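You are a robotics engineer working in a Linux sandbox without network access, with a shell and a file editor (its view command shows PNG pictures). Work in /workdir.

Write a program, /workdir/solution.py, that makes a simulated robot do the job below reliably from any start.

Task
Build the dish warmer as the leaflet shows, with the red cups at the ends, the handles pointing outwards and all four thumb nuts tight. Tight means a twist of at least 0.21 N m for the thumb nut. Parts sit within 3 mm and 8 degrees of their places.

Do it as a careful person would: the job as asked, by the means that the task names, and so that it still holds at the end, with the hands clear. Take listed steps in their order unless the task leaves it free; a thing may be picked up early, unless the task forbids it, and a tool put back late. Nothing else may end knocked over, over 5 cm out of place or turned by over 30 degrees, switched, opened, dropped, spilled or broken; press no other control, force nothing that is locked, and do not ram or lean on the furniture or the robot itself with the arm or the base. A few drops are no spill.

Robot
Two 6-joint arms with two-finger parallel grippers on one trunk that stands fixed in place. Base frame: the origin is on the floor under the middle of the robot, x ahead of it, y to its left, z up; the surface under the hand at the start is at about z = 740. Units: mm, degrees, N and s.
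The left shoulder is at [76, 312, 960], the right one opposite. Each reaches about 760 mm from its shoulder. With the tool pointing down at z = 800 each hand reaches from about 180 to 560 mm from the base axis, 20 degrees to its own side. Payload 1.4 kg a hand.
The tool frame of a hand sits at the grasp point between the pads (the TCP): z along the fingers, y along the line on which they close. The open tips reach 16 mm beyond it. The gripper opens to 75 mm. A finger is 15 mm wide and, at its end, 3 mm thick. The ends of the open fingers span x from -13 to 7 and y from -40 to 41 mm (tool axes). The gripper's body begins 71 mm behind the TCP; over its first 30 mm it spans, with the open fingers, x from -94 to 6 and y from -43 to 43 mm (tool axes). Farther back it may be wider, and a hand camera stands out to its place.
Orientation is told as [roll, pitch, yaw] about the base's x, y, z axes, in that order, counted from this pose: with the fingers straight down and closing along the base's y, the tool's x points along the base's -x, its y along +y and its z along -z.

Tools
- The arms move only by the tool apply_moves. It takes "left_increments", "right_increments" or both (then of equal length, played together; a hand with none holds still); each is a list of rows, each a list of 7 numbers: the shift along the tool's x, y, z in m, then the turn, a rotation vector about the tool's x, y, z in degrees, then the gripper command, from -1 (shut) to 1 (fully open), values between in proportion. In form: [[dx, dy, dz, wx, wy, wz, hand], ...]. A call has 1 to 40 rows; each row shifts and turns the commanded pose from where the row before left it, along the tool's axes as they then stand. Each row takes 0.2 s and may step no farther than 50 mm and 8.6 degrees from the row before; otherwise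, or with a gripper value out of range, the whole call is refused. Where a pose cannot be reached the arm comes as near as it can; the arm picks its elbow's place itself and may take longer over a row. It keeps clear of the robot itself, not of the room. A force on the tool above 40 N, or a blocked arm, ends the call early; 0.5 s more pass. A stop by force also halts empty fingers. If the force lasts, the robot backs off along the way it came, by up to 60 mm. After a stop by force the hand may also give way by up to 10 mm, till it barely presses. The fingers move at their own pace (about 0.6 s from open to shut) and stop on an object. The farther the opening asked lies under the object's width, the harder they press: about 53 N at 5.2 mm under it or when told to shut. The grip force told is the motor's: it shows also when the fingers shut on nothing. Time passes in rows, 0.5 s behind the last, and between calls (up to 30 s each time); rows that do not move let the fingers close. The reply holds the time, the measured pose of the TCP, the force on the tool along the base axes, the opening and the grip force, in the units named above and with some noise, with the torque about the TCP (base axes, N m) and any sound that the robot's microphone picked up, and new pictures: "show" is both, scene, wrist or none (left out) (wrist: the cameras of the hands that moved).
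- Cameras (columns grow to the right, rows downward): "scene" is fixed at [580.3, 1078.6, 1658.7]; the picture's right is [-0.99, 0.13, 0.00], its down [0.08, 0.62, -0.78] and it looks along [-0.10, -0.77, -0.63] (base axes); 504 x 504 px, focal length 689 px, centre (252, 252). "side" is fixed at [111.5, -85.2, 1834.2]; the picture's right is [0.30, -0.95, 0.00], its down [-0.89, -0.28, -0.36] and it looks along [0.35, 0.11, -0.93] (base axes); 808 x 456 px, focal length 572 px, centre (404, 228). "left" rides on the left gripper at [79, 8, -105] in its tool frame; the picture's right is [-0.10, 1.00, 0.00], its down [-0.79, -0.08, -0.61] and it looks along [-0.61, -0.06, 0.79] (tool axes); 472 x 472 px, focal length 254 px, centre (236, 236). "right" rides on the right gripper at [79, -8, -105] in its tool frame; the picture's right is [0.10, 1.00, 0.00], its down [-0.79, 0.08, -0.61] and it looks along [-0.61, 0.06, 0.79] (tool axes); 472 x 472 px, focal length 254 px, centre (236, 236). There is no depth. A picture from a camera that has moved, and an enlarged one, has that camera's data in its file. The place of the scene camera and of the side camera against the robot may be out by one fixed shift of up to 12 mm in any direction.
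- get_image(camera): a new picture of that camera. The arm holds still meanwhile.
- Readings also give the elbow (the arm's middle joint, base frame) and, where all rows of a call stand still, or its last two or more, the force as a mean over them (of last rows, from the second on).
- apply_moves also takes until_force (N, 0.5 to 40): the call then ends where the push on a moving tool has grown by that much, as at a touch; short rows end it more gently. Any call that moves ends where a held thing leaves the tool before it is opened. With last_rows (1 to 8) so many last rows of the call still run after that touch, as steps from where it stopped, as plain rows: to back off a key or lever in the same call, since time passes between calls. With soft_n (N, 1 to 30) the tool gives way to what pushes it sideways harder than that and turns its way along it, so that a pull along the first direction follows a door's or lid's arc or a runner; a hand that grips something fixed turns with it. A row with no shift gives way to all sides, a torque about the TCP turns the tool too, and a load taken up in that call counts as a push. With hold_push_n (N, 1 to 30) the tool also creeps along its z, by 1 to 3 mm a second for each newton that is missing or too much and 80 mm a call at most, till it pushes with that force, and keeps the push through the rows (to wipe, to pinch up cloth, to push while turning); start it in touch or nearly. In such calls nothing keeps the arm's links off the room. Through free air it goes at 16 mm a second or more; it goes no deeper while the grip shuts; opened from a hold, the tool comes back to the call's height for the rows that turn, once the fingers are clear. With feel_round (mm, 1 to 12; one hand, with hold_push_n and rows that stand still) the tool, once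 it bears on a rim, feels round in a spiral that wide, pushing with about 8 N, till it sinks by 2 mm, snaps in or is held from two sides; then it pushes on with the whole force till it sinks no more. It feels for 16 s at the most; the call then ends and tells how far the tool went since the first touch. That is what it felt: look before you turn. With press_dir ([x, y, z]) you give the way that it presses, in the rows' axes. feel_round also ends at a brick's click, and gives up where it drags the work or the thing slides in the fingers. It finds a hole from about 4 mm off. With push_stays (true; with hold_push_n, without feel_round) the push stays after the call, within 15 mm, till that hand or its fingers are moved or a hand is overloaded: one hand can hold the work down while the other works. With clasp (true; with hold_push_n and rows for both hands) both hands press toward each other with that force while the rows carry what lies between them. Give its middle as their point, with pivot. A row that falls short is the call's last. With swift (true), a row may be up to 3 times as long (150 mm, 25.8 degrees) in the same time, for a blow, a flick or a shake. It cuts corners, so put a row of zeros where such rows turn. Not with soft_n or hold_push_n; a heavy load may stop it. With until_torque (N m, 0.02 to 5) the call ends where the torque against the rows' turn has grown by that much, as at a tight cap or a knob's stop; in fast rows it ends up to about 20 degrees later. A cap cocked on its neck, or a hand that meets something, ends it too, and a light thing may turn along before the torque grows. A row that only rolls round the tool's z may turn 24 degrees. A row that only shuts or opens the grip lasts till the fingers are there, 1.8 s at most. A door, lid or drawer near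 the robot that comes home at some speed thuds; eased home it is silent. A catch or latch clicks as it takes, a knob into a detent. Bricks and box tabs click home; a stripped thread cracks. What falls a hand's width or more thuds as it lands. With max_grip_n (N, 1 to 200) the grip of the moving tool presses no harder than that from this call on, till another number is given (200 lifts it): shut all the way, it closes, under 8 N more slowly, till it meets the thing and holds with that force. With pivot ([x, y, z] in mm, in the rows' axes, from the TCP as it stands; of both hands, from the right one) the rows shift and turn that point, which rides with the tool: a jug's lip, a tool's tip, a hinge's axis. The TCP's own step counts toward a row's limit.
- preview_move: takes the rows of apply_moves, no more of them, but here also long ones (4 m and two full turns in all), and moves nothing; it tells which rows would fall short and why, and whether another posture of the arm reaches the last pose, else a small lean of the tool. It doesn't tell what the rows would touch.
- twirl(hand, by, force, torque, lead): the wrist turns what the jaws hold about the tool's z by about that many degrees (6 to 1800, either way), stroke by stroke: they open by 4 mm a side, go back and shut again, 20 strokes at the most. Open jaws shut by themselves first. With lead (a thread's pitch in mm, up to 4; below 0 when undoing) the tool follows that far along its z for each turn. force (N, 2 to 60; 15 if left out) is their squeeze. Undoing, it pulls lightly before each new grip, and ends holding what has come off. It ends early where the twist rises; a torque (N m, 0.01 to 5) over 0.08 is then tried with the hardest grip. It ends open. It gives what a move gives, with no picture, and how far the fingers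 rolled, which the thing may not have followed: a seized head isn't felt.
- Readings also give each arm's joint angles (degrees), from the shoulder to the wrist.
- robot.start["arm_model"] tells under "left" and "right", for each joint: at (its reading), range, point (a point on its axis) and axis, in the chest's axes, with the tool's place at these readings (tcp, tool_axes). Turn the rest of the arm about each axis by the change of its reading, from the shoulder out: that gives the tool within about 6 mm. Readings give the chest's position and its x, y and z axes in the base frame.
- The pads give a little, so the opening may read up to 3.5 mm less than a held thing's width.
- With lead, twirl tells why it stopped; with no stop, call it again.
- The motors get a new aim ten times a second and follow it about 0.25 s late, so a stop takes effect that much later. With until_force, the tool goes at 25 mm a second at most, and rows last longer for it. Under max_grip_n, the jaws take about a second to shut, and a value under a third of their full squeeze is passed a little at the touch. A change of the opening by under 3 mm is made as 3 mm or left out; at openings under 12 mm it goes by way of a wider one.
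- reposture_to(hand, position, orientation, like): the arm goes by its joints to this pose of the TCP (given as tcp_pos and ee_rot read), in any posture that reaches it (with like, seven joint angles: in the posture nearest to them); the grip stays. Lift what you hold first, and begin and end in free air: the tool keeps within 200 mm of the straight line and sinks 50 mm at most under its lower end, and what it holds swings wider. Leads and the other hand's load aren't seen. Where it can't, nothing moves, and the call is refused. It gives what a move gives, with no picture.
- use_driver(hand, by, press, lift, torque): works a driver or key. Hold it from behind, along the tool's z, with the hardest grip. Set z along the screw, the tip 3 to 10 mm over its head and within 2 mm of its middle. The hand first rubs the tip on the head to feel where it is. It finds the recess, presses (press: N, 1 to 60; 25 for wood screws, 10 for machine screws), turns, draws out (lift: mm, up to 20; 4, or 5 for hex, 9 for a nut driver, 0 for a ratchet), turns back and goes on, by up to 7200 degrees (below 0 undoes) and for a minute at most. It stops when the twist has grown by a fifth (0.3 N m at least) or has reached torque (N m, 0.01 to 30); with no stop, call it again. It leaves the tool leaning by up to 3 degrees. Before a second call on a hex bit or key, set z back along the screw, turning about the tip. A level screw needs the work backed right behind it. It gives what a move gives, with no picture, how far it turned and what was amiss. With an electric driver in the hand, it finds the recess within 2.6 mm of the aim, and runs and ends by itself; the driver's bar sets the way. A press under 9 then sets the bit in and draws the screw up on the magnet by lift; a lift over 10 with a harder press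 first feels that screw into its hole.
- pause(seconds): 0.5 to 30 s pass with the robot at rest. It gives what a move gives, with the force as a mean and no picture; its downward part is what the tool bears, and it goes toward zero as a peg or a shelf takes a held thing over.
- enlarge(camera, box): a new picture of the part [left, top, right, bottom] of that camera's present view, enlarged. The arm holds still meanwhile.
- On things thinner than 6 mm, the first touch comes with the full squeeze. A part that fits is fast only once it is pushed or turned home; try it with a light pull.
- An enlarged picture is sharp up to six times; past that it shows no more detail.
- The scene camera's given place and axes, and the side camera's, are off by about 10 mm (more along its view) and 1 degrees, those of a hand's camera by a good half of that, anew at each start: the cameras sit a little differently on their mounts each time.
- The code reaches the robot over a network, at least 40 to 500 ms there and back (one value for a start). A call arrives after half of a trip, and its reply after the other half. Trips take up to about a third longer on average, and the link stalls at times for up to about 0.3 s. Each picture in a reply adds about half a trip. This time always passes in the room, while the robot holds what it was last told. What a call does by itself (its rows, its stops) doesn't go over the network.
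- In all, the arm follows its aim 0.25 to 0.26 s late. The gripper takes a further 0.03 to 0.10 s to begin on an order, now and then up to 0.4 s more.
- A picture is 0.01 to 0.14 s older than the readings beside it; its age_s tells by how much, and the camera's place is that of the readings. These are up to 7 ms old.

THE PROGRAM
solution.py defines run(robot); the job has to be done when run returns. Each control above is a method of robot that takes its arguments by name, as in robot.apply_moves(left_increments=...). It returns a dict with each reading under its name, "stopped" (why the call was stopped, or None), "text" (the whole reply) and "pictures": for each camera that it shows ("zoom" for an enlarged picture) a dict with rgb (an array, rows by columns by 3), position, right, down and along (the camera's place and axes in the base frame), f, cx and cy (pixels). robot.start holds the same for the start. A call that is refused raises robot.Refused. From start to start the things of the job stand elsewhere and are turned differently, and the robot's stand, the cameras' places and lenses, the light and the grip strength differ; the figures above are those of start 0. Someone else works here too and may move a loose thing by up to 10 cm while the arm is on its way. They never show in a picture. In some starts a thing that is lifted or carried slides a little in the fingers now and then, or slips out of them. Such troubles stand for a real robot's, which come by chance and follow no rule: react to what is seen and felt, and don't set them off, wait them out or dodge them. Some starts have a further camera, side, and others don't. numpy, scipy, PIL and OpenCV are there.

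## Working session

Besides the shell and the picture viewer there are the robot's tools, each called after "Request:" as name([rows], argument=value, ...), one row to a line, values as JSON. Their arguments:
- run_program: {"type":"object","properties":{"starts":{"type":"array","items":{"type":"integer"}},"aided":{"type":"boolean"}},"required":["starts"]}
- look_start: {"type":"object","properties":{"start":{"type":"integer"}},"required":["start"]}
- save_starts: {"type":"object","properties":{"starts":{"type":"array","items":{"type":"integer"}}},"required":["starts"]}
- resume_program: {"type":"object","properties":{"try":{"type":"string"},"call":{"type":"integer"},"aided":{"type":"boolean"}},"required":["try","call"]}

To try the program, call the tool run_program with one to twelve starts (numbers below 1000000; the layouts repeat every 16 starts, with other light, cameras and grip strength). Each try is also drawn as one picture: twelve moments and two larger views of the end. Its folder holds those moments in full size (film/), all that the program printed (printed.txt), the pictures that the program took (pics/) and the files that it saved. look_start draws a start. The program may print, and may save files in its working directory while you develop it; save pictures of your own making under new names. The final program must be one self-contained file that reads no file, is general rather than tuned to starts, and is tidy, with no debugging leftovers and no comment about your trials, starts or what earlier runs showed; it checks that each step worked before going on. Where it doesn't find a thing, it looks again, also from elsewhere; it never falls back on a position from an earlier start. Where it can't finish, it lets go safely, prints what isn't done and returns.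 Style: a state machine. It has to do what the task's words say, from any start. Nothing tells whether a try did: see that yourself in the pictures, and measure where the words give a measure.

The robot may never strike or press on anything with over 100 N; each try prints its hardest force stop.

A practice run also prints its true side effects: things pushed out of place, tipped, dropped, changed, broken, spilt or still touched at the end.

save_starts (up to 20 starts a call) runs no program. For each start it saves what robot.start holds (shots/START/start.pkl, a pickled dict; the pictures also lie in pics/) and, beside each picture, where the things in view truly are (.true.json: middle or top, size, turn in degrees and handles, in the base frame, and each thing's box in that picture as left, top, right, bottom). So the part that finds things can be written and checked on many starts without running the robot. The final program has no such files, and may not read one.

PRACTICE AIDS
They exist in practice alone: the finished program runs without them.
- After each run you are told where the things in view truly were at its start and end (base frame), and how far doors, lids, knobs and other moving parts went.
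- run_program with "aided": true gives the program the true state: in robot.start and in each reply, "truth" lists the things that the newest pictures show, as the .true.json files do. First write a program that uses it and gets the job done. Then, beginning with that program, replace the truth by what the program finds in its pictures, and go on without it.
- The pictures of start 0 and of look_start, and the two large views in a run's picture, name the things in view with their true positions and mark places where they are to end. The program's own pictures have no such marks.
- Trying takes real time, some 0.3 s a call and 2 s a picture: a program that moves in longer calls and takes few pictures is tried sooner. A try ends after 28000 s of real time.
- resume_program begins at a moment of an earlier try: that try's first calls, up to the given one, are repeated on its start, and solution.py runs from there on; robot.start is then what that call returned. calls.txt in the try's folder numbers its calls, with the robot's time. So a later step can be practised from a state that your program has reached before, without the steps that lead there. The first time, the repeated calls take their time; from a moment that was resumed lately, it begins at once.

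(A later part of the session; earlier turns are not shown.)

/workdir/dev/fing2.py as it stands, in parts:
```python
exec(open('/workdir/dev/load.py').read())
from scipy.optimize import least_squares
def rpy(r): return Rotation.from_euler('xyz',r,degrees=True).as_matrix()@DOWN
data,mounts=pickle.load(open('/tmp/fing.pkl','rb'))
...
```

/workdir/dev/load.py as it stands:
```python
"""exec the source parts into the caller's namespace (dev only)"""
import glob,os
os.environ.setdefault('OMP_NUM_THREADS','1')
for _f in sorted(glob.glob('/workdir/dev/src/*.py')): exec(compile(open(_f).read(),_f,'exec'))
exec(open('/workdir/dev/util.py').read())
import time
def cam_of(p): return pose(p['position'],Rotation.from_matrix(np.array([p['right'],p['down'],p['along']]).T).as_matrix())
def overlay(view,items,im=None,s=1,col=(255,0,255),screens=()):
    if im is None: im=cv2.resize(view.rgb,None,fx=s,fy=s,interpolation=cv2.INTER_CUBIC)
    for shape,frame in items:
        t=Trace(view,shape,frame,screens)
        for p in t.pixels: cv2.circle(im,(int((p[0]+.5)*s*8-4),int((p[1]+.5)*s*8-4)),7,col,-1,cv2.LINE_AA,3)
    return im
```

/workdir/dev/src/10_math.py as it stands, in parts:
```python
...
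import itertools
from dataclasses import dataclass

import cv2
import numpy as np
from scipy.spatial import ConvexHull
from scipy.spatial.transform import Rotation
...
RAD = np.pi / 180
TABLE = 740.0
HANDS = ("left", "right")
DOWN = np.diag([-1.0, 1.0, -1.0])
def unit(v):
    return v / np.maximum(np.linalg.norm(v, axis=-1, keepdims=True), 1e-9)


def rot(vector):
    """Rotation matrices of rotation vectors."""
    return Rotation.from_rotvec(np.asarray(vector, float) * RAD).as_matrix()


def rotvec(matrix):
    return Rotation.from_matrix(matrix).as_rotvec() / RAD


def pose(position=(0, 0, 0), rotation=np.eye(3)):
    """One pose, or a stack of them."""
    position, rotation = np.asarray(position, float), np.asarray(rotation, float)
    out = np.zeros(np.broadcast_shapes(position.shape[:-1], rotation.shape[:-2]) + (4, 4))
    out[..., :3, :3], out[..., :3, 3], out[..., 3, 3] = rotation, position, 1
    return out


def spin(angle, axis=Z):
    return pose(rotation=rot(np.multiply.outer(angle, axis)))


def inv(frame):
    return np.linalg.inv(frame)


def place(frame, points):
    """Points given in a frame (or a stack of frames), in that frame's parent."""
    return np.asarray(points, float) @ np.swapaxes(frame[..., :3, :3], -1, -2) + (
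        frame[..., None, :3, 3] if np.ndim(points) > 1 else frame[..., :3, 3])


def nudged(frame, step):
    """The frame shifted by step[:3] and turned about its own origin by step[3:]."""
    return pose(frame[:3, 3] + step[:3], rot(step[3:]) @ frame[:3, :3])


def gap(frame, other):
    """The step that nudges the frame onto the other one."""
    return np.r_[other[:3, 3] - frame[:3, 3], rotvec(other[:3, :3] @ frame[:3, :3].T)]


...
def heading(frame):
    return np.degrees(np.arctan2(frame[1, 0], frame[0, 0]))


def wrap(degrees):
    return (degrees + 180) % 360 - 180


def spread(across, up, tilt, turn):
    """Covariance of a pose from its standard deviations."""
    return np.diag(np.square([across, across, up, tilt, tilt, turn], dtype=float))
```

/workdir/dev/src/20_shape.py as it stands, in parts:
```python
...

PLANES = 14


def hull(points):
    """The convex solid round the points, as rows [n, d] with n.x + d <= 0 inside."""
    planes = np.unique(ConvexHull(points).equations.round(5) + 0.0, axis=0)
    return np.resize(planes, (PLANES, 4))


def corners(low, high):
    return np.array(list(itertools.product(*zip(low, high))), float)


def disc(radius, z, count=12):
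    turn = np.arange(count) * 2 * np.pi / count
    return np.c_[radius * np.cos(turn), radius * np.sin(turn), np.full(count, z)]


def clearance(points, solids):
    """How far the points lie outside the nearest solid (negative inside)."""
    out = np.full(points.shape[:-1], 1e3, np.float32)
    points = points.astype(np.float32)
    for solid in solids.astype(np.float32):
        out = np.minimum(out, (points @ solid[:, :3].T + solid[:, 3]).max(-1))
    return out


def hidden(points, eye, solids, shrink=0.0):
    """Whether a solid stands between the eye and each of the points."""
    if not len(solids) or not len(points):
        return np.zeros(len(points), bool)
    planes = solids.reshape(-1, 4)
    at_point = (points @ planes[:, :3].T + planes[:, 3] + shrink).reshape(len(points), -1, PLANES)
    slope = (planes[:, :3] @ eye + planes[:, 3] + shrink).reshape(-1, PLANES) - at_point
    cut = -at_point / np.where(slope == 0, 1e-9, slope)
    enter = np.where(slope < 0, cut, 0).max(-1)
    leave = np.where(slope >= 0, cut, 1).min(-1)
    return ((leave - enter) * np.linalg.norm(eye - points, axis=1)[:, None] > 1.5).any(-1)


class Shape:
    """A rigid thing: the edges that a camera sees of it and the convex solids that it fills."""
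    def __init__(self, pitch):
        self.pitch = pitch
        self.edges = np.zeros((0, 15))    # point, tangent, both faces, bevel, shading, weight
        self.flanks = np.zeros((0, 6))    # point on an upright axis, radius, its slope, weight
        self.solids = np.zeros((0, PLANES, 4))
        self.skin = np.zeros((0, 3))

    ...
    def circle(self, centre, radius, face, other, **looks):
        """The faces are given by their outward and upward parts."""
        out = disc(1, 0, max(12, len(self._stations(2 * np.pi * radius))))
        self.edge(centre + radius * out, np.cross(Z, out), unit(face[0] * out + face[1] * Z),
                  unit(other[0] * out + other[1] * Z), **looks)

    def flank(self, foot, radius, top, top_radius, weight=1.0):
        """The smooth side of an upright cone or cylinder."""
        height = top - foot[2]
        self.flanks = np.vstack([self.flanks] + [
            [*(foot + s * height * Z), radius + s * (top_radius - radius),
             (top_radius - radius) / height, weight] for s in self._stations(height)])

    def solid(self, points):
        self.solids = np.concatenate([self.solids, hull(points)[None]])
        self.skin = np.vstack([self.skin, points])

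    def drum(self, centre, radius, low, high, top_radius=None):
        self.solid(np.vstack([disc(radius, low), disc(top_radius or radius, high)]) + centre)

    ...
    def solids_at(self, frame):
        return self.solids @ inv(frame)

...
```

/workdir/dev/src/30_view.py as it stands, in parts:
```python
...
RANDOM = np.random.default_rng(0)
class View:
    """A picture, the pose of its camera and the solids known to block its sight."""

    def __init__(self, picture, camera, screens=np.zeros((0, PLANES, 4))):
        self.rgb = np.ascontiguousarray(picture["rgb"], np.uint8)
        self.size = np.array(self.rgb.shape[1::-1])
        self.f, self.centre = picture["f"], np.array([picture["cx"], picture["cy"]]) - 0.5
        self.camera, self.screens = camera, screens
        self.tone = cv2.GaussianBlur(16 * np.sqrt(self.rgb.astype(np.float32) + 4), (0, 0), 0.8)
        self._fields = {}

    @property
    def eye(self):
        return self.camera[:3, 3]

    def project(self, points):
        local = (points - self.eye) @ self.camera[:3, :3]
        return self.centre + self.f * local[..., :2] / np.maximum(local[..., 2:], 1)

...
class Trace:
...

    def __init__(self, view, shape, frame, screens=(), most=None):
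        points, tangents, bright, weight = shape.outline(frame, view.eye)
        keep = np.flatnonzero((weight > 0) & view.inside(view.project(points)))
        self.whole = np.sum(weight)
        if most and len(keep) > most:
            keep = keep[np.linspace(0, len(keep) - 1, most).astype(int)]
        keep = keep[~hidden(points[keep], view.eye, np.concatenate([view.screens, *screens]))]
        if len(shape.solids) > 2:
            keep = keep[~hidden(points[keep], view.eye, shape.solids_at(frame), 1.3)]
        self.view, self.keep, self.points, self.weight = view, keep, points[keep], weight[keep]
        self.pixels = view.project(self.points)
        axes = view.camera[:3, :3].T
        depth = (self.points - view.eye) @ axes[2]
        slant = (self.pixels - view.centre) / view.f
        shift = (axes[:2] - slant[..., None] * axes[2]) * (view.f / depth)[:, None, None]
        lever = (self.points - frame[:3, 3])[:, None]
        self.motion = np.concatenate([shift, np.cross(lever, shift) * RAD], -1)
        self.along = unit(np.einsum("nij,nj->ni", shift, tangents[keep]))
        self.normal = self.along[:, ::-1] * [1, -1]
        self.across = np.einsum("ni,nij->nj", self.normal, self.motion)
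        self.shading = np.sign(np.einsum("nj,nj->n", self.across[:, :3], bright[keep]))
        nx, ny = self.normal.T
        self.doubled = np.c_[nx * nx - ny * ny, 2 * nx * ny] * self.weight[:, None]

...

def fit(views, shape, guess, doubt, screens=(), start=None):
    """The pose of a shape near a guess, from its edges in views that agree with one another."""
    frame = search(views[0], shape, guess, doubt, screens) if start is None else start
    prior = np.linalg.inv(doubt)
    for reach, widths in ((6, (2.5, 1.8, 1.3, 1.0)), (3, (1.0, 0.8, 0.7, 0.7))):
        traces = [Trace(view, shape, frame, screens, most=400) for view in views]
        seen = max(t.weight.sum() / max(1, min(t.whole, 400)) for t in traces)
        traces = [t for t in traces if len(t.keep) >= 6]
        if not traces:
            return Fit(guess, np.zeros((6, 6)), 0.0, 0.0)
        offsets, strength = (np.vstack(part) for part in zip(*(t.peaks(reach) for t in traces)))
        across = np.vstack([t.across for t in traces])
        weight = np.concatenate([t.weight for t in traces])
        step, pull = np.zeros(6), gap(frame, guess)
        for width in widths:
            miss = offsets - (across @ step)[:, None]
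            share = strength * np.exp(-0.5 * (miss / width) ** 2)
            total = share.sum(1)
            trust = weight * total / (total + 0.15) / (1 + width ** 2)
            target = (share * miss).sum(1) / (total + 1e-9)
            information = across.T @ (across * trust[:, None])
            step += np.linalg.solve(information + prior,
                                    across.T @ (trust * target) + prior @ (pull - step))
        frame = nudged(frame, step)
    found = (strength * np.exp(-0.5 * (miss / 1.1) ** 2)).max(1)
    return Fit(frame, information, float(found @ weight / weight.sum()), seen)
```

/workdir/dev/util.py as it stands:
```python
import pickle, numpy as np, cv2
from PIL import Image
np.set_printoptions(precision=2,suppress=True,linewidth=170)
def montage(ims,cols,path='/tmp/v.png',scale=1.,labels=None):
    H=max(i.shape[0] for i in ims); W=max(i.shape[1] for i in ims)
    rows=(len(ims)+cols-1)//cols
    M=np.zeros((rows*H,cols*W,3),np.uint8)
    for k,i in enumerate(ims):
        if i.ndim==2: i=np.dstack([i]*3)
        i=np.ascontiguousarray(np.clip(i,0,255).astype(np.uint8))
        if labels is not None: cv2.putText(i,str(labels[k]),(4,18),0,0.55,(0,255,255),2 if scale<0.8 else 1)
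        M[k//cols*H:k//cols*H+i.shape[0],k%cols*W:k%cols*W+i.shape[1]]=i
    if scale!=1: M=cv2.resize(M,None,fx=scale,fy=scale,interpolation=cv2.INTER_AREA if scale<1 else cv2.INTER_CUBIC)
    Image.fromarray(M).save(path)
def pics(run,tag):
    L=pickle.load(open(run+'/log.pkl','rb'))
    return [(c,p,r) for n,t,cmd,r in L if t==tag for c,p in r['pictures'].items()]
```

```bash
cd /workdir/dev/src
cat > 25_parts.py <<'E'

# ---------------------------------------------------------------- the parts

ORIGIN = np.zeros(3)
UP, UNDER, OUT, IN = (0, 1), (0, -1), (1, 0), (-1, 0)
PLATE, ROD_TOP = 14.4, 105.0
RODS = np.array([[x, y, 0.0] for x in (-145, 145) for y in (45, -45)])
RINGS = np.array([[x, 12, 0.0] for x in (-90, -30, 30, 90)])
PEG = np.array([0, -44, 0.0])


def base_shape():
    """The origin lies on the table under the plate's middle, and x runs along the plate."""
    shape = Shape(4.0)
    shape.solid(corners((-165, -65, 0), (165, 65, PLATE)))
    for s in (-1, 1):
        shape.line((-162, 65 * s, PLATE), (162, 65 * s, PLATE), Z, s * Y, bevel=3.0)
        shape.line((165 * s, -62, PLATE), (165 * s, 62, PLATE), Z, s * X, bevel=3.0)
    for ring, (radius, wall) in itertools.product(RINGS, ((24.2, IN), (27.7, OUT))):
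        shape.circle(ring + (PLATE + 4) * Z, radius, UP, wall, shading=1)
        shape.circle(ring + PLATE * Z, radius, UNDER, wall, shading=1, weight=0.6)
    for rod in RODS:
        shape.flank(rod + (PLATE + 2) * Z, 3.95, ROD_TOP - 3, 3.95, weight=0.7)
        shape.circle(rod + ROD_TOP * Z, 3.0, UP, (1, 1), weight=0.5)
        shape.drum(rod, 4.1, PLATE, ROD_TOP)
    shape.flank(PEG + PLATE * Z, 3.95, PLATE + 13, 3.95)
    shape.drum(PEG, 4.1, PLATE, PLATE + 14)
    return shape


def round_shape(radius, height, holes=(0.0, 0.0), foot=0.0, side_weight=1.0):
    """A drum about its middle, with holes in its top and bottom; its lowest bit may recede."""
    shape = Shape(2.0)
    low, high = foot - height / 2, height / 2
    shape.circle(high * Z, radius, UP, OUT)
    shape.circle(low * Z, radius, UNDER, OUT, weight=side_weight)
    for hole, z, face in zip(holes, (high, -high), (UP, UNDER)):
        if hole:
            shape.circle(z * Z, hole, face, face)
    shape.flank(low * Z, radius, high, radius, weight=side_weight)
    shape.drum(ORIGIN, radius, -high, high)
    return shape


def snuffer_shape():
    """The origin lies where the straight foot goes over into the cone."""
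    shape = Shape(1.5)
    shape.circle(-12 * Z, 12.0, UNDER, OUT)
    shape.circle(-12 * Z, 4.5, UNDER, UNDER)
    profile = [(-12, 12.0), (0, 12.0), (18, 4.0), (23, 5.5)]
    for (low, radius), (high, top_radius) in zip(profile, profile[1:]):
        shape.flank(low * Z, radius, high, top_radius)
    shape.circle(23 * Z, 5.5, (0.4, 1), (1, -0.3))
    shape.drum(ORIGIN, 12.0, -12, 0)
    shape.drum(ORIGIN, 12.0, 0, 25, 4.0)
    return shape


def grid_shape():
    shape = Shape(4.0)
    for x in (-145, 145):
        shape.bar((x - 11, -60, -6), (x + 11, 60, 6), 0.0)
    for y in (-56, -19, 19, 56):
        shape.bar((-134, y - 4, -6), (134, y + 4, 6), 0.6, along=[0])
    for rod, s in itertools.product(RODS, (-1, 1)):
        shape.circle(rod + 6 * s * Z, 4.75, (0, s), (0, s))
    return shape


def handle_shape():
    """The origin lies in the middle of the bar with the holes, and x points to the grip."""
    shape = Shape(3.0)
    shape.bar((-11, -60, -5), (11, 60, 5), 0.0)
    shape.bar((36.5, -40, -5), (52, 40, 11), 3.0)
    for s in (-1, 1):
        shape.bar((11, 32 * s - 5, -5), (36.5, 32 * s + 5, 5), 0.6, along=[0])
        shape.circle(45 * s * Y + 5 * Z, 4.75, UP, UP)
        shape.circle(45 * s * Y - 5 * Z, 4.75, UNDER, UNDER)
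    return shape


def finger_outline(opening):
    """The dark outline of both fingers as the hand's camera sees it, in the tool's frame."""
    shape = Shape(1.5)
    back = [(6.2, 3.1, 13.4), (6.2, 7.5, -11.6), (6.3, 11.6, -21.6), (6.3, 18.0, -36.5)]
    face = [(-9.0, 0.1, 11.4), (-22.0, 0.4, -2.8), (-30.0, 1.0, -11.8)]
    tip = [(7.3, 0.6, 14.1), (7.3, 2.5, 14.1)]
    for s in (-1, 1):
        for line, outside, count in ((back, s * Y, 1), (face, -s * Y, 1), (tip, Z, 6)):
            points = (np.array(line) + opening / 2 * Y) * [1, s, 1]
            for start, end in zip(points, points[1:]):
                shape.line(start, end, outside, (X - Z + outside) / 3, shading=1, weight=count)
    return shape

E
cat > 40_arm.py <<'E'

# ---------------------------------------------------------------- the arms

class Chain:
    """An arm's kinematics as its motors read them: yaw, three pitches, wrist yaw and roll."""

    def __init__(self, model, chest):
        real = [0, 1, 3, 4, 5, 6]
        self.zero, self.limits = np.array(model["at"])[real], np.array(model["range"])[real]
        self.axes = unit(np.array(model["axis"])[real])
        self.points = np.array(model["point"])[real] + chest
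        axes = Rotation.from_matrix(np.array(model["tool_axes"]).T).as_matrix()
        self.tool = pose(np.add(model["tcp"], chest), axes)
        self.wrist = self.points[4] + self.axes[4] * (self.axes[4] @ (self.points[5] - self.points[4]))

    def forward(self, joints):
        out = np.eye(4)
        for k, (axis, point) in enumerate(zip(self.axes, self.points)):
            turn = rot(np.multiply.outer(joints[..., k] - self.zero[k], axis))
            out = out @ pose(point - turn @ point, turn)
        return out @ self.tool

    def inverse(self, tool):
        """Joint angles with the elbow up; not a number where the pose is out of reach."""
        def about(axis, a, b):
            flat = np.sum(a * b, -1) - np.sum(a * axis, -1) * np.sum(b * axis, -1)
            return np.degrees(np.arctan2(np.sum(np.cross(a, b) * axis, -1), flat))

        def turned(axis, degrees):
            return rot(np.multiply.outer(degrees, axis))

        def flat(v):
            return v - np.multiply.outer(v @ pitch, pitch)

        yaw, pitch, _, _, swivel, roll = self.axes
        foot, shoulder, elbow, cuff = self.points[:4]
        moved = tool @ inv(self.tool)
        wrist = place(moved, self.wrist) - foot
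        q1 = about(yaw, self.wrist - foot, wrist)
        back = turned(yaw, -q1)
        rotation, wrist = back @ moved[..., :3, :3], (back @ wrist[..., None])[..., 0] + foot
        side = np.cross(swivel, roll) @ pitch
        q5 = np.degrees(np.arcsin(np.clip(rotation @ roll @ pitch, -1, 1))
                        - np.arcsin(roll @ pitch)) * np.sign(side)
        total = about(pitch, turned(swivel, q5) @ roll, rotation @ roll)
        rest = turned(swivel, -q5) @ turned(pitch, -total) @ rotation
        q6 = about(roll, swivel, rest @ swivel)
        reach = flat(wrist - turned(pitch, total) @ (self.wrist - cuff) - shoulder)
        upper, lower = flat(elbow - shoulder), flat(cuff - elbow)
        cosine = (np.sum(reach ** 2, -1) - upper @ upper - lower @ lower) / (
            2 * np.linalg.norm(upper) * np.linalg.norm(lower))
        bend = about(pitch, upper, lower)
        q3 = np.sign(bend) * np.degrees(np.arccos(np.clip(cosine, -1, 1))) - bend
        q2 = about(pitch, upper + turned(pitch, q3) @ lower, reach)
        joints = wrap(np.stack([q1, q2, q3, total - q2 - q3, q5, q6], -1) + self.zero)
        return np.where((abs(cosine) <= 1)[..., None], joints, np.nan)


def read_pose(reply, hand):
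    turn = Rotation.from_euler("xyz", reply[hand + "_ee_rot"], degrees=True).as_matrix()
    return pose(reply[hand + "_tcp_pos"], turn @ DOWN)


def read_camera(picture):
    axes = np.array([picture[name] for name in ("right", "down", "along")]).T
    return pose(picture["position"], Rotation.from_matrix(axes).as_matrix())


class Friction:
    """Learns how far each joint's command has to lead the joint before it follows."""

    def __init__(self):
        self.state = np.array([[0, 0, -0.2, 0, 0, 0], [0.45, 1.3, 1.0, 0.85, 0.8, 1.1]]).T
        self.doubt = np.tile(np.eye(2) * 0.3 ** 2, (6, 1, 1))

    def lead(self, way):
        return self.state[:, 0] + way * self.state[:, 1]

    def learn(self, way, lead, moved):
        self.doubt += np.diag([0.006, 0.003]) ** 2 * np.sum(moved ** 2) + np.eye(2) * 0.02 ** 2
        for k in np.flatnonzero(way):
            row = np.array([1, way[k]])
            seen = lead[k] + (0.08 * way[k] if moved[k] * way[k] < 0.04 else 0)
            gain = self.doubt[k] @ row / (row @ self.doubt[k] @ row + 0.04 ** 2)
            self.state[k] += gain * np.clip(seen - row @ self.state[k], -1, 1)
            self.doubt[k] -= np.outer(gain, row @ self.doubt[k])


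class Arm:
    """One arm: where it is read to be, where it is told to be, and where it truly is."""

    def __init__(self, hand, start):
        self.hand, self.side = hand, 1 if hand == "left" else -1
        self.chain = Chain(start["arm_model"][hand], np.array(start["chest position"]))
        self.picture = start["pictures"][hand]
        self.given_mount = inv(read_pose(start, hand)) @ read_camera(self.picture)
        self.errors = np.zeros(18)    # joint offsets, then steps of the arm's stand and camera
        self.friction = Friction()
        self.read(start)
        self.command, self.jaws = self.joints, self.opening

    def read(self, reply):
        self.joints = self.chain.inverse(read_pose(reply, self.hand))
        self.opening = reply[self.hand + "_grip_width"]

    def stand(self, errors):
        foot = pose(self.chain.points[0])
        return nudged(foot, errors[6:12]) @ inv(foot)

    def tool_at(self, joints, errors=None):
        errors = self.errors if errors is None else errors
        return self.stand(errors) @ self.chain.forward(joints + errors[:6])

    def camera_at(self, joints, errors):
        return self.tool_at(joints, errors) @ nudged(self.given_mount, errors[12:])

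    @property
    def tool(self):
        return self.tool_at(self.joints)

    @property
    def mount(self):
        return nudged(self.given_mount, self.errors[12:])

    def joints_for(self, tool):
        return self.chain.inverse(inv(self.stand(self.errors)) @ tool) - self.errors[:6]

    def room(self, joints):
        """Degrees left to the nearest joint limit or to a straight elbow; negative if none."""
        low, high = self.chain.limits.T + [[3, 3, 12, 3, 12, 3], [-3, -3, -3, -3, -12, -3]]
        return np.nan_to_num(np.minimum(joints - low, high - joints).min(-1), nan=-90)

    def line(self, goal, pace, start=None):
        """Joint angles along a straight line of the tool, a pace apart."""
        start = self.tool if start is None else start
        step = gap(start, goal)
        count = int(max(np.linalg.norm(step[:3]) / pace, np.linalg.norm(step[3:]) / 5)) + 1
        return self.joints_for(nudged_along(start, step, np.arange(1, count + 1) / count))

    def sweep(self, goal, start=None):
        """Joint angles evenly between two postures, close enough to make one row each."""
        start = self.joints if start is None else start
        fine = self.chain.forward(np.linspace(start, goal, 21))
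        steps = inv(fine[:-1]) @ fine[1:]
        rows = np.maximum(np.linalg.norm(steps[:, :3, 3], axis=1) / 42,
                          np.linalg.norm(rotvec(steps[:, :3, :3]), axis=1) / 7.5)
        count = int(rows.sum()) + 1
        share = np.interp(np.linspace(0, rows.sum(), count + 1)[1:], np.r_[0, rows.cumsum()],
                          np.linspace(0, 1, 21))
        return start + np.outer(share, goal - start)

    def commands(self, path):
        """The joint commands that take the arm along a path in spite of its friction."""
        path = np.vstack([self.joints, path])
        steps = np.diff(path, axis=0)
        ways = np.where(abs(steps) > 0.02, np.sign(steps), 0)
        for k in range(1, len(ways)):
            ways[k] = np.where(ways[k] == 0, ways[k - 1], ways[k])
        self.way = ways[-1]
        return path + self.friction.lead(np.vstack([ways[0], ways]))


def nudged_along(frame, step, shares):
    steps = np.outer(shares, step)
    return pose(frame[:3, 3] + steps[:, :3], rot(steps[:, 3:]) @ frame[:3, :3])


class Rig:
    """Sends the arms' moves to the robot and takes the pictures of the hand cameras."""

    def __init__(self, robot):
        self.robot = robot
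        self.arms = {hand: Arm(hand, robot.start) for hand in HANDS}

    def call(self, name, **arguments):
        reply = getattr(self.robot, name)(**arguments)
        for arm in self.arms.values():
            if arm.hand + "_tcp_pos" in reply:
                arm.read(reply)
        return reply

    def anchor(self, arm):
        """Makes the robot's own command known again; the hand has to be in free air."""
        tool = arm.chain.forward(arm.joints)
        turn = Rotation.from_matrix(tool[:3, :3] @ DOWN).as_euler("xyz", degrees=True)
        arm.command = arm.joints
        self.call("reposture_to", hand=arm.hand, position=tool[:3, 3].tolist(),
                  orientation=turn.tolist())

    def play(self, commands, rest=0, **options):
        """Runs the arms' joint commands together. Tells whether they ran to their end."""
        length = max(len(c) for c in commands.values())
        tracks = {arm: np.vstack([arm.command, c, np.tile(c[-1], (length - len(c) + rest, 1))])
                  for arm, c in commands.items()}
        while True:
            poses = {arm: arm.chain.forward(track) for arm, track in tracks.items()}
            steps = {arm: inv(p[:-1]) @ p[1:] for arm, p in poses.items()}
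            rows = {arm: np.c_[s[:, :3, 3] / 1000, rotvec(s[:, :3, :3]),
                               np.full(len(s), arm.jaws / 37.5 - 1)] for arm, s in steps.items()}
            long = np.flatnonzero(np.any([
                (np.linalg.norm(r[:, :3], axis=1) > 0.049) | (np.linalg.norm(r[:, 3:6], axis=1) > 8.5)
                for r in rows.values()], 0))
            if not len(long):
                break
            tracks = {arm: np.insert(t, long + 1, (t[long] + t[long + 1]) / 2, 0)
                      for arm, t in tracks.items()}
        for first in range(0, len(next(iter(rows.values()))), 40):
            reply = self.call("apply_moves", **options, **{
                arm.hand + "_increments": r[first:first + 40].tolist() for arm, r in rows.items()})
            for arm, track in tracks.items():
                arm.command = arm.joints if reply["stopped"] else track[-1]
            if reply["stopped"]:
                return False
        return True

    def follow(self, paths, free=True, rest=1):
        """Takes the arms along paths of joint angles; free says that they touch nothing."""
        before = {arm: arm.joints for arm in paths}
        done = self.play({arm: arm.commands(path) for arm, path in paths.items()}, rest)
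        if done and free:
            for arm in paths:
                arm.friction.learn(arm.way, arm.command - arm.joints, arm.joints - before[arm])
        return done

    def jaws(self, arm, opening, **options):
        arm.jaws = opening
        self.play({arm: arm.command[None]}, **options)

    def look(self, arm, points=None, margin=0.0, box=None):
        """A view of the hand's camera, enlarged round the points or to a box if given."""
        camera = arm.tool @ arm.mount
        if points is not None:
            view = View(arm.picture, camera)
            pixels = view.project(points)
            depth = np.linalg.norm(points - view.eye, axis=1).min()
            half = np.clip(np.ptp(pixels, axis=0).max() / 2 + margin * view.f / depth, 40, 236)
            middle = np.clip((pixels.min(0) + pixels.max(0)) / 2, half, view.size - half)
            box = np.r_[middle - half, middle + half]
        if box is None:
            picture = self.call("get_image", camera=arm.hand)["pictures"][arm.hand]
        else:
            box = [int(round(edge)) for edge in box]
            picture = self.call("enlarge", camera=arm.hand, box=box)["pictures"]["zoom"]
        return View(picture, camera, hand_screens(arm.opening) @ inv(arm.tool))

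E
cat > 27_hand.py <<'E'

def finger_corners(opening, grow=0.0):
    """The corners of the convex pieces of both fingers, in the tool's frame."""
    sections = [(16.0, -6.0, 2.7), (-11.6, -30.0, 7.5), (-71.0, -94.0, 30.0)]
    pieces = []
    for s, pair in itertools.product((-1, 1), zip(sections, sections[1:])):
        pieces.append(np.vstack([
            [(x, s * (opening / 2 + y), z + grow) for x, y in
             ((6.3 + grow, -grow), (6.3 + grow, thick + grow), (far - grow, -grow), (far - grow, 3))]
            for z, far, thick in pair]))
    return pieces


def hand_screens(opening):
    """The solids of a hand that block the sight of its own camera."""
    body = corners((-100, -62, -200), (8, 62, -62))
    return np.array([hull(piece) for piece in finger_corners(opening, 0.8) + [body]])

E
cd /workdir; cat > /tmp/a.py <<'E'
exec(open('/workdir/dev/load.py').read())
S=pickle.load(open('shots/0/start.pkl','rb'))
for h in HANDS:
    a=Arm(h,S); print(a.joints,S[h+'_joint angles'])
    q=RANDOM.uniform([-90,-60,10,-85,10,-115],[90,90,170,85,170,115],(5000,6)); T=a.chain.forward(q); t=time.time(); q2=a.chain.inverse(T); print(time.time()-t)
    e=abs(wrap(q2-q)).max(1); print(np.nanpercentile(e,[50,80,90,99]),np.isnan(e).mean())
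    ok=e<1; print(np.abs(a.chain.forward(q2[ok])-T[ok])[:,:3,3].max())
data,mounts=pickle.load(open('/tmp/fing.pkl','rb')); ims=[]
for i,p,w in data:
    if w<5: continue
    v=View(p,mounts[i]); sh=finger_outline(w); 
    # fit about camera origin
    f=max((fit([v],sh,np.eye(4),spread(7,7,.6,.6)) for _ in range(2)),key=lambda f:f.support)
    print(i,w,'%.2f'%f.support,gap(mounts[i],inv(f.frame)@mounts[i]),f.frame[:3,3],np.sqrt(np.diag(np.linalg.inv(f.information+1e-6*np.eye(6)))))
    if w>70 or i<4 and w<30: ims.append(overlay(v,[(sh,f.frame)]))
montage(ims,4,'/tmp/v.png',0.7)
print([len(np.unique(ConvexHull(p).equations.round(5)+0.,axis=0)) for p in finger_corners(40,.8)+[np.vstack([disc(12,0),disc(4,25)])]])
E
python3 /tmp/a.py
```

```text
[-37.59   4.96  95.63  80.16  90.31 -36.69] [-37.7, 4.9, 0.0, 95.6, 80.2, 90.3, -36.8]
0.005640506744384766
[  0.01   0.06 179.95 179.99] 0.0032
0.0682310825221748
[-28.61   5.98  95.12  79.37  90.81 -27.9 ] [-28.6, 5.9, 0.0, 95.2, 79.4, 90.8, -27.9]
0.0052335262298583984
[  0.     0.02 179.98 180.  ] 0.0036
0.026585747497790635
0 75.0 0.97 [ 8.14 -2.58 -9.27  0.02 -0.2   0.01] [-7.74  2.64  9.58] [0.1  0.12 0.22 0.23 0.3  0.24]
0 49.0 0.96 [ 8.63 -2.16 -8.9   0.15 -0.45  0.09] [-7.76  2.6   9.59] [0.14 0.08 0.28 0.12 0.17 0.22]
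0 22.9 0.97 [ 7.66 -1.75 -7.51  0.26 -0.39  0.28] [-6.93  2.68  8.13] [0.37 0.06 0.68 0.13 0.18 0.26]
1 75.0 0.85 [-5.87 -3.12 15.81  0.19  0.02 -0.14] [  5.8    3.23 -15.87] [0.12 0.19 0.23 0.45 0.66 0.34]
1 49.0 0.93 [-5.98 -3.61 15.71 -0.08  0.07 -0.16] [  5.83   3.29 -15.79] [0.1  0.07 0.21 0.15 0.24 0.19]
1 22.9 0.96 [-6.47 -3.84 16.98 -0.25 -0.05 -0.25] [  6.49   3.14 -16.87] [0.27 0.06 0.47 0.1  0.15 0.22]
2 75.1 0.91 [-11.91   4.6    6.57  -0.79   0.66  -0.95] [11.   -7.05 -7.52] [0.12 0.19 0.2  0.47 0.52 0.32]
2 48.9 0.84 [-11.82   5.5    6.58  -0.39   0.46  -0.84] [11.24 -7.15 -7.21] [0.12 0.11 0.29 0.22 0.32 0.33]
2 23.0 0.55 [-11.45   8.91   5.56   0.68  -0.19   0.08] [11.76 -7.63 -5.16] [0.25 0.08 0.59 0.16 0.44 0.24]
3 75.1 0.90 [-2.34  1.49  0.34  0.15  0.54 -0.41] [ 1.33 -1.77 -1.09] [0.09 0.15 0.24 0.34 0.45 0.27]
3 48.9 0.88 [-2.35  1.75  0.85  0.17  0.44 -0.29] [ 1.55 -1.83 -1.46] [0.12 0.08 0.26 0.14 0.17 0.22]
3 23.0 0.97 [-2.47  1.13  1.65  0.    0.31 -0.55] [ 1.85 -1.87 -2.08] [0.31 0.06 0.58 0.12 0.16 0.25]
4 75.0 0.93 [ 2.39 -6.05 -3.38  0.03  0.18  0.42] [-2.74  6.7   3.13] [0.09 0.18 0.23 0.42 0.45 0.32]
4 49.0 0.91 [ 2.61 -6.1  -3.03  0.    0.03  0.41] [-2.68  6.69  2.99] [0.13 0.08 0.27 0.14 0.19 0.21]
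4 23.0 0.90 [ 2.75 -6.01 -2.86  0.07 -0.06  0.38] [-2.65  6.68  2.94] [0.25 0.05 0.46 0.1  0.17 0.19]
5 75.0 0.94 [ 1.07  0.2   6.06  0.06  0.38 -0.03] [-1.72 -0.13 -6.6 ] [0.09 0.13 0.24 0.29 0.54 0.25]
5 49.0 0.89 [1.43 0.35 6.21 0.01 0.21 0.08] [-1.78 -0.21 -6.52] [0.12 0.07 0.24 0.13 0.19 0.21]
5 23.0 0.96 [ 1.01 -0.04  7.29 -0.1   0.13 -0.12] [-1.25 -0.29 -7.46] [0.31 0.06 0.53 0.11 0.16 0.24]
6 75.0 0.95 [-2.09 -3.67 -1.9  -0.32  0.15  0.01] [1.8  3.1  1.67] [0.08 0.14 0.23 0.32 0.41 0.26]
6 49.0 0.96 [-1.67 -3.85 -1.69 -0.36 -0.05 -0.05] [1.75 3.12 1.72] [0.11 0.08 0.25 0.13 0.17 0.21]
6 23.0 0.97 [-2.13 -3.16 -0.41 -0.15 -0.12  0.23] [2.33 3.2  0.56] [0.31 0.06 0.6  0.12 0.16 0.25]
7 75.0 0.95 [ 6.    2.57 -3.56  0.24  0.6  -0.56] [-7.19 -2.96  2.64] [0.1  0.13 0.23 0.28 0.37 0.25]
7 49.0 0.97 [ 6.16  2.83 -3.48  0.26  0.53 -0.44] [-7.19 -2.99  2.66] [0.13 0.07 0.26 0.12 0.18 0.21]
7 23.0 0.97 [ 5.87  2.43 -2.62  0.14  0.45 -0.57] [-6.75 -3.03  1.94] [0.36 0.06 0.61 0.12 0.17 0.25]
[7, 7, 7, 7, 14]
```

```bash
cd /workdir/dev/src
python3 - <<'E'
import re
def sub(f,a,b):
    s=open(f).read(); assert a in s,(f,a); open(f,'w').write(s.replace(a,b))
sub('10_math.py','from dataclasses import dataclass\n','from dataclasses import dataclass\nfrom functools import cached_property, lru_cache\n')
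sub('10_math.py','from scipy.spatial import ConvexHull','from scipy.optimize import least_squares\nfrom scipy.spatial import ConvexHull')
sub('10_math.py','''    """The frame shifted by step[:3] and turned about its own origin by step[3:]."""
    return pose(frame[:3, 3] + step[:3], rot(step[3:]) @ frame[:3, :3])''','''    """The frame shifted by step[:3] and turned about its own origin by step[3:]."""
    return pose(frame[:3, 3] + step[..., :3], rot(step[..., 3:]) @ frame[:3, :3])


def shifted(frame, shift):
    return pose(frame[..., :3, 3] + shift, frame[..., :3, :3])''')
sub('10_math.py','''    return np.r_[other[:3, 3] - frame[:3, 3], rotvec(other[:3, :3] @ frame[:3, :3].T)]''','''    turn = rotvec(other[..., :3, :3] @ np.swapaxes(frame[..., :3, :3], -1, -2))
    return np.concatenate([other[..., :3, 3] - frame[..., :3, 3], turn], -1)''')
sub('40_arm.py','''def nudged_along(frame, step, shares):
    steps = np.outer(shares, step)
    return pose(frame[:3, 3] + steps[:, :3], rot(steps[:, 3:]) @ frame[:3, :3])


''','')
sub('40_arm.py','nudged_along(start, step, np.arange(1, count + 1) / count)','nudged(start, np.outer(np.arange(1, count + 1) / count, step))')
sub('30_view.py','''        self.tone = cv2.GaussianBlur(16 * np.sqrt(self.rgb.astype(np.float32) + 4), (0, 0), 0.8)
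        self._fields = {}
''','''        self._fields = {}

    @cached_property
    def tone(self):
        return cv2.GaussianBlur(16 * np.sqrt(self.rgb.astype(np.float32) + 4), (0, 0), 0.8)
''')
s=open('20_shape.py').read(); i=s.index('def clearance'); j=s.index('def hidden')
s=s[:i]+'''def clearance(points, radii, solids, enough):
    """How far each ball stays from the solids and the table, counted up to enough."""
    radii = np.broadcast_to(radii, points.shape[:-1])
    out = np.minimum(points[..., 2] - radii - TABLE, enough).ravel()
    balls = np.c_[points.reshape(-1, 3), radii.ravel()].astype(np.float32)
    for solid in solids.astype(np.float32):
        near, close, far = np.arange(len(balls)), balls, -np.inf
        for plane in solid[np.argsort(-solid[:, :3] @ balls[0, :3] - solid[:, 3])]:
            far = np.maximum(far, close @ np.append(plane[:3], np.float32(-1)) + plane[3])
            keep = far < enough
            near, close, far = near[keep], close[keep], far[keep]
            if not len(near):
                break
        out[near] = np.minimum(out[near], far)
    return out.reshape(radii.shape)


'''+s[j:]
s=s.replace('PLANES = 14\n','PLANES = 14\nNOTHING = np.zeros((0, PLANES, 4))\n').replace('self.solids = np.zeros((0, PLANES, 4))','self.solids = NOTHING')
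open('20_shape.py','w').write(s)
sub('30_view.py','screens=np.zeros((0, PLANES, 4))','screens=NOTHING')
sub('30_view.py','def __init__(self, view, shape, frame, screens=(), most=None):','def __init__(self, view, shape, frame, screens=NOTHING, most=None):')
sub('30_view.py','np.concatenate([view.screens, *screens])','np.concatenate([view.screens, screens])')
sub('30_view.py','def fit(views, shape, guess, doubt, screens=(), start=None):','def fit(views, shape, guess, doubt, screens=NOTHING, start=None):')
sub('../load.py','screens=()','screens=NOTHING')
# drop sweep from Arm (travel handles it)
s=open('40_arm.py').read(); i=s.index('    def sweep('); j=s.index('    def commands(')
s=s[:i]+'''    def paced(self, path):
        """Postures along a finely given path, as far apart as one row may take them."""
        tools = self.chain.forward(path)
        steps = gap(tools[:-1], tools[1:])
        rows = np.maximum(np.linalg.norm(steps[:, :3], axis=1) / 42,
                          np.linalg.norm(steps[:, 3:], axis=1) / 7.5)
        reached = np.r_[0, rows.cumsum()]
        share = np.linspace(0, reached[-1], int(reached[-1]) + 2)[1:]
        return np.column_stack([np.interp(share, reached, joint) for joint in path.T])

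'''+s[j:]
open('40_arm.py','w').write(s)
E
cat > 27_hand.py <<'E'

# A finger at some places along the tool's z: how far it reaches to -x, and how thick it is.
FINGER = np.array([(-71.0, -94.0, 15.0), (-47.0, -64.0, 23.0), (-11.6, -30.0, 7.5), (16.0, -6.0, 2.7)])
FINGER_BACK = 6.3


def hand_screens(opening):
    """The solids of a hand that block the sight of its own camera, in the tool's frame."""
    pieces = [corners((-100, -55, -200), (8, 55, -64))]
    for s, k in itertools.product((-1, 1), range(3)):
        pieces.append([(x, s * (opening / 2 + y), z + 0.8) for z, far, thick in FINGER[k:k + 2]
                       for x, y in ((FINGER_BACK + 0.8, -0.8), (FINGER_BACK + 0.8, thick + 0.8),
                                    (far - 0.8, -0.8), (far - 0.8, 3))])
    return np.array([hull(piece) for piece in pieces])


@lru_cache(maxsize=None)
def hand_balls(opening):
    """Balls [x, y, z, radius] that make up the fingers, the gripper, its camera and the wrist."""
    balls = [(79, 0, -105, 26), (40, 0, -122, 16), (-44, 0, -125, 48), (-44, 0, -170, 66)]
    balls += [(x, y, -85, 14) for x in np.linspace(-83, -5, 5) for y in np.linspace(-34, 34, 4)]
    for z in (14.6, 11, 7, 2, -4, -11, -19, -28, -38, -49, -61):
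        far, thick = (np.interp(z, FINGER[:, 0], FINGER[:, k]) for k in (1, 2))
        radius = thick / 2
        count = int((FINGER_BACK - far) / max(4, 1.3 * radius)) + 1
        balls += [(x, s * (opening / 2 + radius), z, radius) for s in (-1, 1)
                  for x in np.linspace(far + radius, FINGER_BACK - radius, count)]
    return np.array(balls)

E
cat > 45_calib.py <<'E'

# ---------------------------------------------------------------- calibration

def whitener(fitted, eye, slack):
    """Turns a pose error into standard deviations: those of a fit plus a camera's slack."""
    lever = np.eye(6)
    lever[:3, 3:] = np.cross(np.eye(3), fitted.frame[:3, 3] - eye).T * RAD
    doubt = 2 * np.linalg.inv(fitted.information + 1e-4 * np.eye(6)) + lever @ slack @ lever.T
    return np.linalg.inv(np.linalg.cholesky(doubt))


class Calibration:
    """Finds the arms' errors from what each camera sees of its fingers and of the base."""

    EXPECTED = np.array([2.0] * 6 + [3, 3, 3, 0.7, 1.2, 0.7] + [7, 6, 8, 0.5, 0.5, 0.5])

    def __init__(self, arms):
        self.arms = arms
        self.fingers, self.sightings = {arm: [] for arm in arms}, {arm: [] for arm in arms}
        self.places = []    # x, y and heading of the base wherever it has stood

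    def add_fingers(self, arm, fitted):
        slack = spread(0.1, 0.1, 0.03, 0.03)
        self.fingers[arm].append((fitted.frame, whitener(fitted, arm.given_mount[:3, 3], slack)))

    def add_place(self, frame):
        self.places.append([*frame[:2, 3], heading(frame)])

    def add_sighting(self, arm, view, fitted):
        white = whitener(fitted, view.eye, spread(0.4, 0.4, 0.12, 0.12))
        self.sightings[arm].append((arm.joints, view.camera, fitted.frame, white, len(self.places) - 1))

    @staticmethod
    def frames(places):
        places = np.reshape(places, (-1, 3))
        return shifted(spin(places[:, 2]), np.c_[places[:, :2], np.full(len(places), TABLE)])

    def residuals(self, values):
        out = [np.ravel(values[36:] - np.ravel(self.places)) / 100]
        for arm, errors in zip(self.arms, values[:36].reshape(2, 18)):
            out.append(errors / self.EXPECTED)
            tool = arm.given_mount @ inv(nudged(arm.given_mount, errors[12:]))
            out += [white @ gap(frame, tool) for frame, white in self.fingers[arm]]
            if self.sightings[arm]:
                joints, camera, frame, white, index = map(np.array, zip(*self.sightings[arm]))
                base = camera @ inv(arm.camera_at(joints, errors)) @ self.frames(values[36:])[index]
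                out.append(np.ravel(white @ gap(frame, base)[..., None]))
        return np.concatenate(out)

    def solve(self):
        """Corrects the arms and gives the pose of the base where it now stands."""
        start = np.concatenate([arm.errors for arm in self.arms] + self.places)
        values = least_squares(self.residuals, start, loss="cauchy", f_scale=4, max_nfev=8).x
        for arm, errors in zip(self.arms, values[:36].reshape(2, 18)):
            arm.errors = errors
        self.places = values[36:].reshape(-1, 3).tolist()
        return self.frames(self.places)[-1] if self.places else None

E
cat > 50_move.py <<'E'

# ---------------------------------------------------------------- free paths and viewpoints

SKY = 75.0    # no loose part stands higher than this over the table


def hand_clearance(tools, opening, solids, enough, load=np.zeros((0, 3))):
    """How far the hand, with the points of its load, stays from everything at each pose."""
    balls = np.vstack([hand_balls(round(opening)), np.c_[load, np.zeros(len(load))]])
    return clearance(place(tools, balls[:, :3]), balls[:, 3], solids, enough).min(-1)


def free_path(arm, goal, solids, load=np.zeros((0, 3))):
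    """Postures from here to the goal, raised in the middle as far as it takes."""
    share = np.linspace(0, 1, 31)
    floor = hull(corners((-500, -1000, 0), (1200, 1000, TABLE + SKY - 25)))
    solids = np.concatenate([solids, floor[None]])
    best = None
    for lift in (0, 4, 9, 15, 22, 30, 40):
        bump = lift * np.sin(np.pi * share) ** 0.6
        path = arm.joints + np.outer(share, goal - arm.joints) + np.outer(bump, [0, -1, 0.4, 0, 0, 0])
        room = hand_clearance(arm.tool_at(path), max(arm.opening, arm.jaws), solids, 30, load)
        wanted = np.minimum(30, np.minimum(room[0] + 150 * share, room[-1] + 150 * (1 - share)))
        spare = (room - wanted).min()
        if best is None or spare > best[0]:
            best = spare, path
        if spare > -2:
            break
    return arm.paced(best[1])


def viewpoints(arm, target, distances, elevations, lowest):
    """Many postures from which the hand's camera has the target in the free part of its view."""
    count = 6000
    azimuth, rise = RANDOM.uniform(0, 360, count), RANDOM.uniform(*elevations, count)
    camera = spin(azimuth) @ spin(rise + 90, X) @ spin(RANDOM.uniform(-180, 180, count))
    camera = shifted(camera @ spin(180, X), target)
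    camera = camera @ pose(np.outer(-RANDOM.uniform(*distances, count), Z)) @ spin(-22, X)
    tools = camera @ inv(arm.mount)
    joints = arm.joints_for(tools)
    tcp = tools[:, :3, 3]
    good = (arm.room(joints) > 3) & (tools[:, 2, 2] < -0.6) & (tcp[:, 2] > TABLE + lowest)
    good &= (np.minimum(tcp[:, 0], camera[:, 0, 3]) > 150) & (tcp[:, 1] * arm.side > -120)
    return joints[good]


def varied(postures, count, known):
    """Some of the postures that differ most from one another and from the known ones."""
    chosen = list(known)
    for _ in range(min(count, len(postures))):
        apart = np.linalg.norm((postures[:, None] - chosen) * [1, 1, 1, 1, 1, 0.5], axis=2).min(1)
        chosen.append(postures[apart.argmax()])
    return sorted(chosen[len(known):], key=lambda joints: joints[5])

E
python3 - <<'E'
def sub(f,a,b):
    s=open(f).read(); assert a in s,(f,a); open(f,'w').write(s.replace(a,b))
sub('50_move.py','''    camera = spin(azimuth) @ spin(rise + 90, X) @ spin(RANDOM.uniform(-180, 180, count))
    camera = shifted(camera @ spin(180, X), target)
''','''    camera = spin(azimuth) @ spin(-90 - rise, X) @ spin(RANDOM.uniform(-180, 180, count))
    camera = shifted(camera, target)
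''')
E
cd /workdir; cat > dev/devlog.py <<'E'

# ---- dev only: logging
import pickle, time, sys
np.set_printoptions(precision=2, suppress=True, linewidth=200)
LOG = open('log.txt', 'w', buffering=1)
def log(*a): print(*a, file=LOG)
def keep(view, **k):
    return dict(rgb=cv2.imencode('.png', view.rgb)[1], f=view.f, cx=view.centre[0] + .5, cy=view.centre[1] + .5, camera=view.camera, screens=view.screens, **k)
E
cat > dev/x1.py <<'E'
def run(robot):
    rig = Rig(robot); arms = list(rig.arms.values()); cal = Calibration(arms); out = dict(truth=robot.start['truth'], views=[], moves=[])
    BASE = base_shape()
    b = [t for t in robot.start['truth'] if t['name'] == 'warmer base'][0]
    base = shifted(spin(b['yaw'] + 2), [b['centre'][0] + 8, b['centre'][1] - 8, TABLE])
    def go(arm, q, solids=NOTHING):
        path = free_path(arm, q, solids); rig.follow({arm: path})
        log(arm.hand, len(path), 'err', arm.joints - q, gap(arm.tool_at(q), arm.tool)[:3], 'c', arm.friction.state[:, 0], 'b', arm.friction.state[:, 1])
    def over(arm, x, y, z, yaw, tilt): return arm.joints_for(pose([x, y * arm.side, TABLE + z], rot(yaw * arm.side * Z) @ rot(-tilt * Y) @ DOWN))
    for arm in arms:
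        q = arm.joints; rig.anchor(arm); log('anchor', arm.joints - q)
        go(arm, over(arm, 260, 430, 250, 10, 0))
        for w in (49, 30):
            rig.jaws(arm, w); v = rig.look(arm, box=(116, 170, 356, 410)); v = View(dict(rgb=v.rgb, f=v.f, cx=v.centre[0] + .5, cy=v.centre[1] + .5), arm.given_mount)
            f = max((fit([v], finger_outline(arm.opening), np.eye(4), spread(7, 7, .6, .6)) for _ in range(4)), key=lambda f: f.support)
            log('fingers', arm.opening, f.support, f.frame[:3, 3]); cal.add_fingers(arm, f)
        rig.jaws(arm, 0)
    cal.solve(); cal.add_place(base)
    for arm in arms:
        go(arm, over(arm, 340, 170, 290, -40, 12)); out['views'].append(keep(rig.look(arm), tag='first', hand=arm.hand))
        qs = viewpoints(arm, base[:3, 3], (260, 400), (45, 85), 170); log('viewpoints', len(qs))
        for k, q in enumerate([None] + varied(qs, 7, [arm.joints])):
            if q is not None: go(arm, q, BASE.solids_at(base))
            t = time.process_time()
            v = rig.look(arm, place(base, corners((-165, -65, 0), (165, 65, 30))), 20)
            wide = spread(14, 8, 2, 3) if k < 3 else spread(6, 4, 1, 1.5)
            f = max((fit([v], BASE, base, wide) for _ in range(4)), key=lambda f: f.support)
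            log('  base sup %.2f seen %.2f f %.0f' % (f.support, f.seen, v.f), gap(base, f.frame))
            out['views'].append(keep(v, tag='cal', hand=arm.hand, frame=f.frame))
            if f.support > .45: cal.add_sighting(arm, v, f); base = cal.solve()
            log('  cpu %.2f' % (time.process_time() - t))
        go(arm, over(arm, 260, 430, 250, 10, 0), BASE.solids_at(base))
    log('base', base[:3, 3], heading(base), b)
    r = cal.residuals(np.concatenate([arm.errors for arm in arms] + cal.places)); log('rms', np.sqrt(np.mean(r ** 2)), abs(r).max())
    for arm in arms:
        log(arm.errors)
        for p in ((380, 250, 290, 8, 22), (380, 430, 270, -12, 15), (330, 330, 290, 0, 3)):
            q = over(arm, *p); log('room', arm.room(q)); go(arm, q)
            for box in ((0, 0, 256, 256), (216, 0, 472, 256)): out['views'].append(keep(rig.look(arm, box=box), tag='survey', hand=arm.hand))
        # fine moves
        T = arm.tool
        for d in ([0, 0, -60], [2, 0, 0], [0, 2, 0], [-1, -1, 0], [0, 0, -3], [.5, .5, 0]):
            T = shifted(T, d)
            for k in range(2):
                rig.follow({arm: arm.line(T, 12)}); log(d, k, gap(T, arm.tool))
        rig.call('pause', seconds=3); log('pause', gap(T, arm.tool))
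        go(arm, over(arm, 260, 430, 250, 10, 0))
    pickle.dump(out, open('out.pkl', 'wb'))
E
cat > dev/build.sh <<'E'
#!/bin/bash
# build.sh [extra files...] : concatenates dev/src/* and the extras into solution.py
cd /workdir; cat dev/src/*.py "$@" > solution.py; python3 -m py_compile solution.py && wc -l solution.py
E
chmod +x dev/build.sh; dev/build.sh dev/devlog.py dev/x1.py
cat > /tmp/a.py <<'E'
exec(open('/workdir/dev/load.py').read())
S=pickle.load(open('shots/0/start.pkl','rb'))
for h in HANDS:
    arm=Arm(h,S); t=time.time(); qs=viewpoints(arm,np.array([490,-100,740.]),(260,400),(45,85),170); print(len(qs),time.time()-t)
    v=View(arm.picture,arm.camera_at(qs[0],arm.errors)); print(v.project(np.array([490,-100,740.])),v.eye)
    print(np.array(varied(qs,7,[arm.joints]))); t=time.time(); print(len(free_path(arm,qs[0],base_shape().solids_at(pose([490,0,740])))),time.time()-t,len(hand_balls(40)))
    def over(arm, x, y, z, yaw, tilt): return arm.joints_for(pose([x, y * arm.side, TABLE + z], rot(yaw * arm.side * Z) @ rot(-tilt * Y) @ DOWN))
    for p in ((260, 430, 250, 10, 0),(340, 170, 290, -40, 12),(380, 250, 290, 8, 22), (380, 430, 270, -12, 15), (330, 330, 290, 0, 3)): print(over(arm,*p),arm.room(over(arm,*p)))
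E
python3 /tmp/a.py
```

```text
927 solution.py
264 0.015473127365112305
[235.48 132.84] [ 421.97  142.04 1013.08]
[[  31.1    45.73   54.17   66.59   66.94 -111.97]
 [  76.48   23.7   114.11   16.97  136.39 -102.37]
 [  72.92   48.51   55.84   68.82  130.29  -68.47]
 [  42.08   28.03   86.14   36.35   91.23   29.13]
 [   8.24   50.27   66.47   59.57   40.55   68.61]
 [  48.65   48.52   37.12   79.1   101.12   82.54]
 [  15.66   18.14  120.79    9.2    52.63  111.65]]
14 0.005425214767456055 164
[-29.45   1.64 100.7   77.66  90.   -19.45] 7.3364109951465935
[ 25.31   7.74  83.99  76.65  86.97 -14.38] 8.348805015851156
[10.08  1.97 91.33 65.69 96.67 16.83] 19.311741776243792
[-22.12  13.04  82.3   72.16  81.65 -33.21] 12.844931130073007
[-5.58  7.83 84.35 84.83 89.71 -5.58] 0.17332812409290455
690 0.010500907897949219
[235.49 132.84] [ 312.9   -93.68 1062.22]
[[  66.17  -13.64  156.05    5.62  133.43 -105.08]
 [  17.1    -4.32  126.56   28.65   76.36 -102.92]
 [  21.88   43.48   54.12   79.18   80.05  -85.61]
 [  68.87   48.56   67.47   81.28  137.64  -37.05]
 [  43.24    3.41  104.78   51.87  111.65   62.96]
 [   3.07  -21.06  152.     10.29   68.14  102.33]
 [  -8.87   46.75   68.81   76.98   51.33  110.44]]
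9 0.00429534912109375 164
[-29.49   1.64 100.68  77.67  90.   -19.48] 7.325090531230899
[ 25.27   7.7   84.03  76.65  86.97 -14.41] 8.351559572508108
[10.04  1.94 91.37 65.68 96.66 16.81] 19.31841383203016
[-22.16  13.04  82.29  72.16  81.64 -33.24] 12.838191077608485
[-5.62  7.82 84.37 84.83 89.7  -5.61] 0.17173309004948578
```

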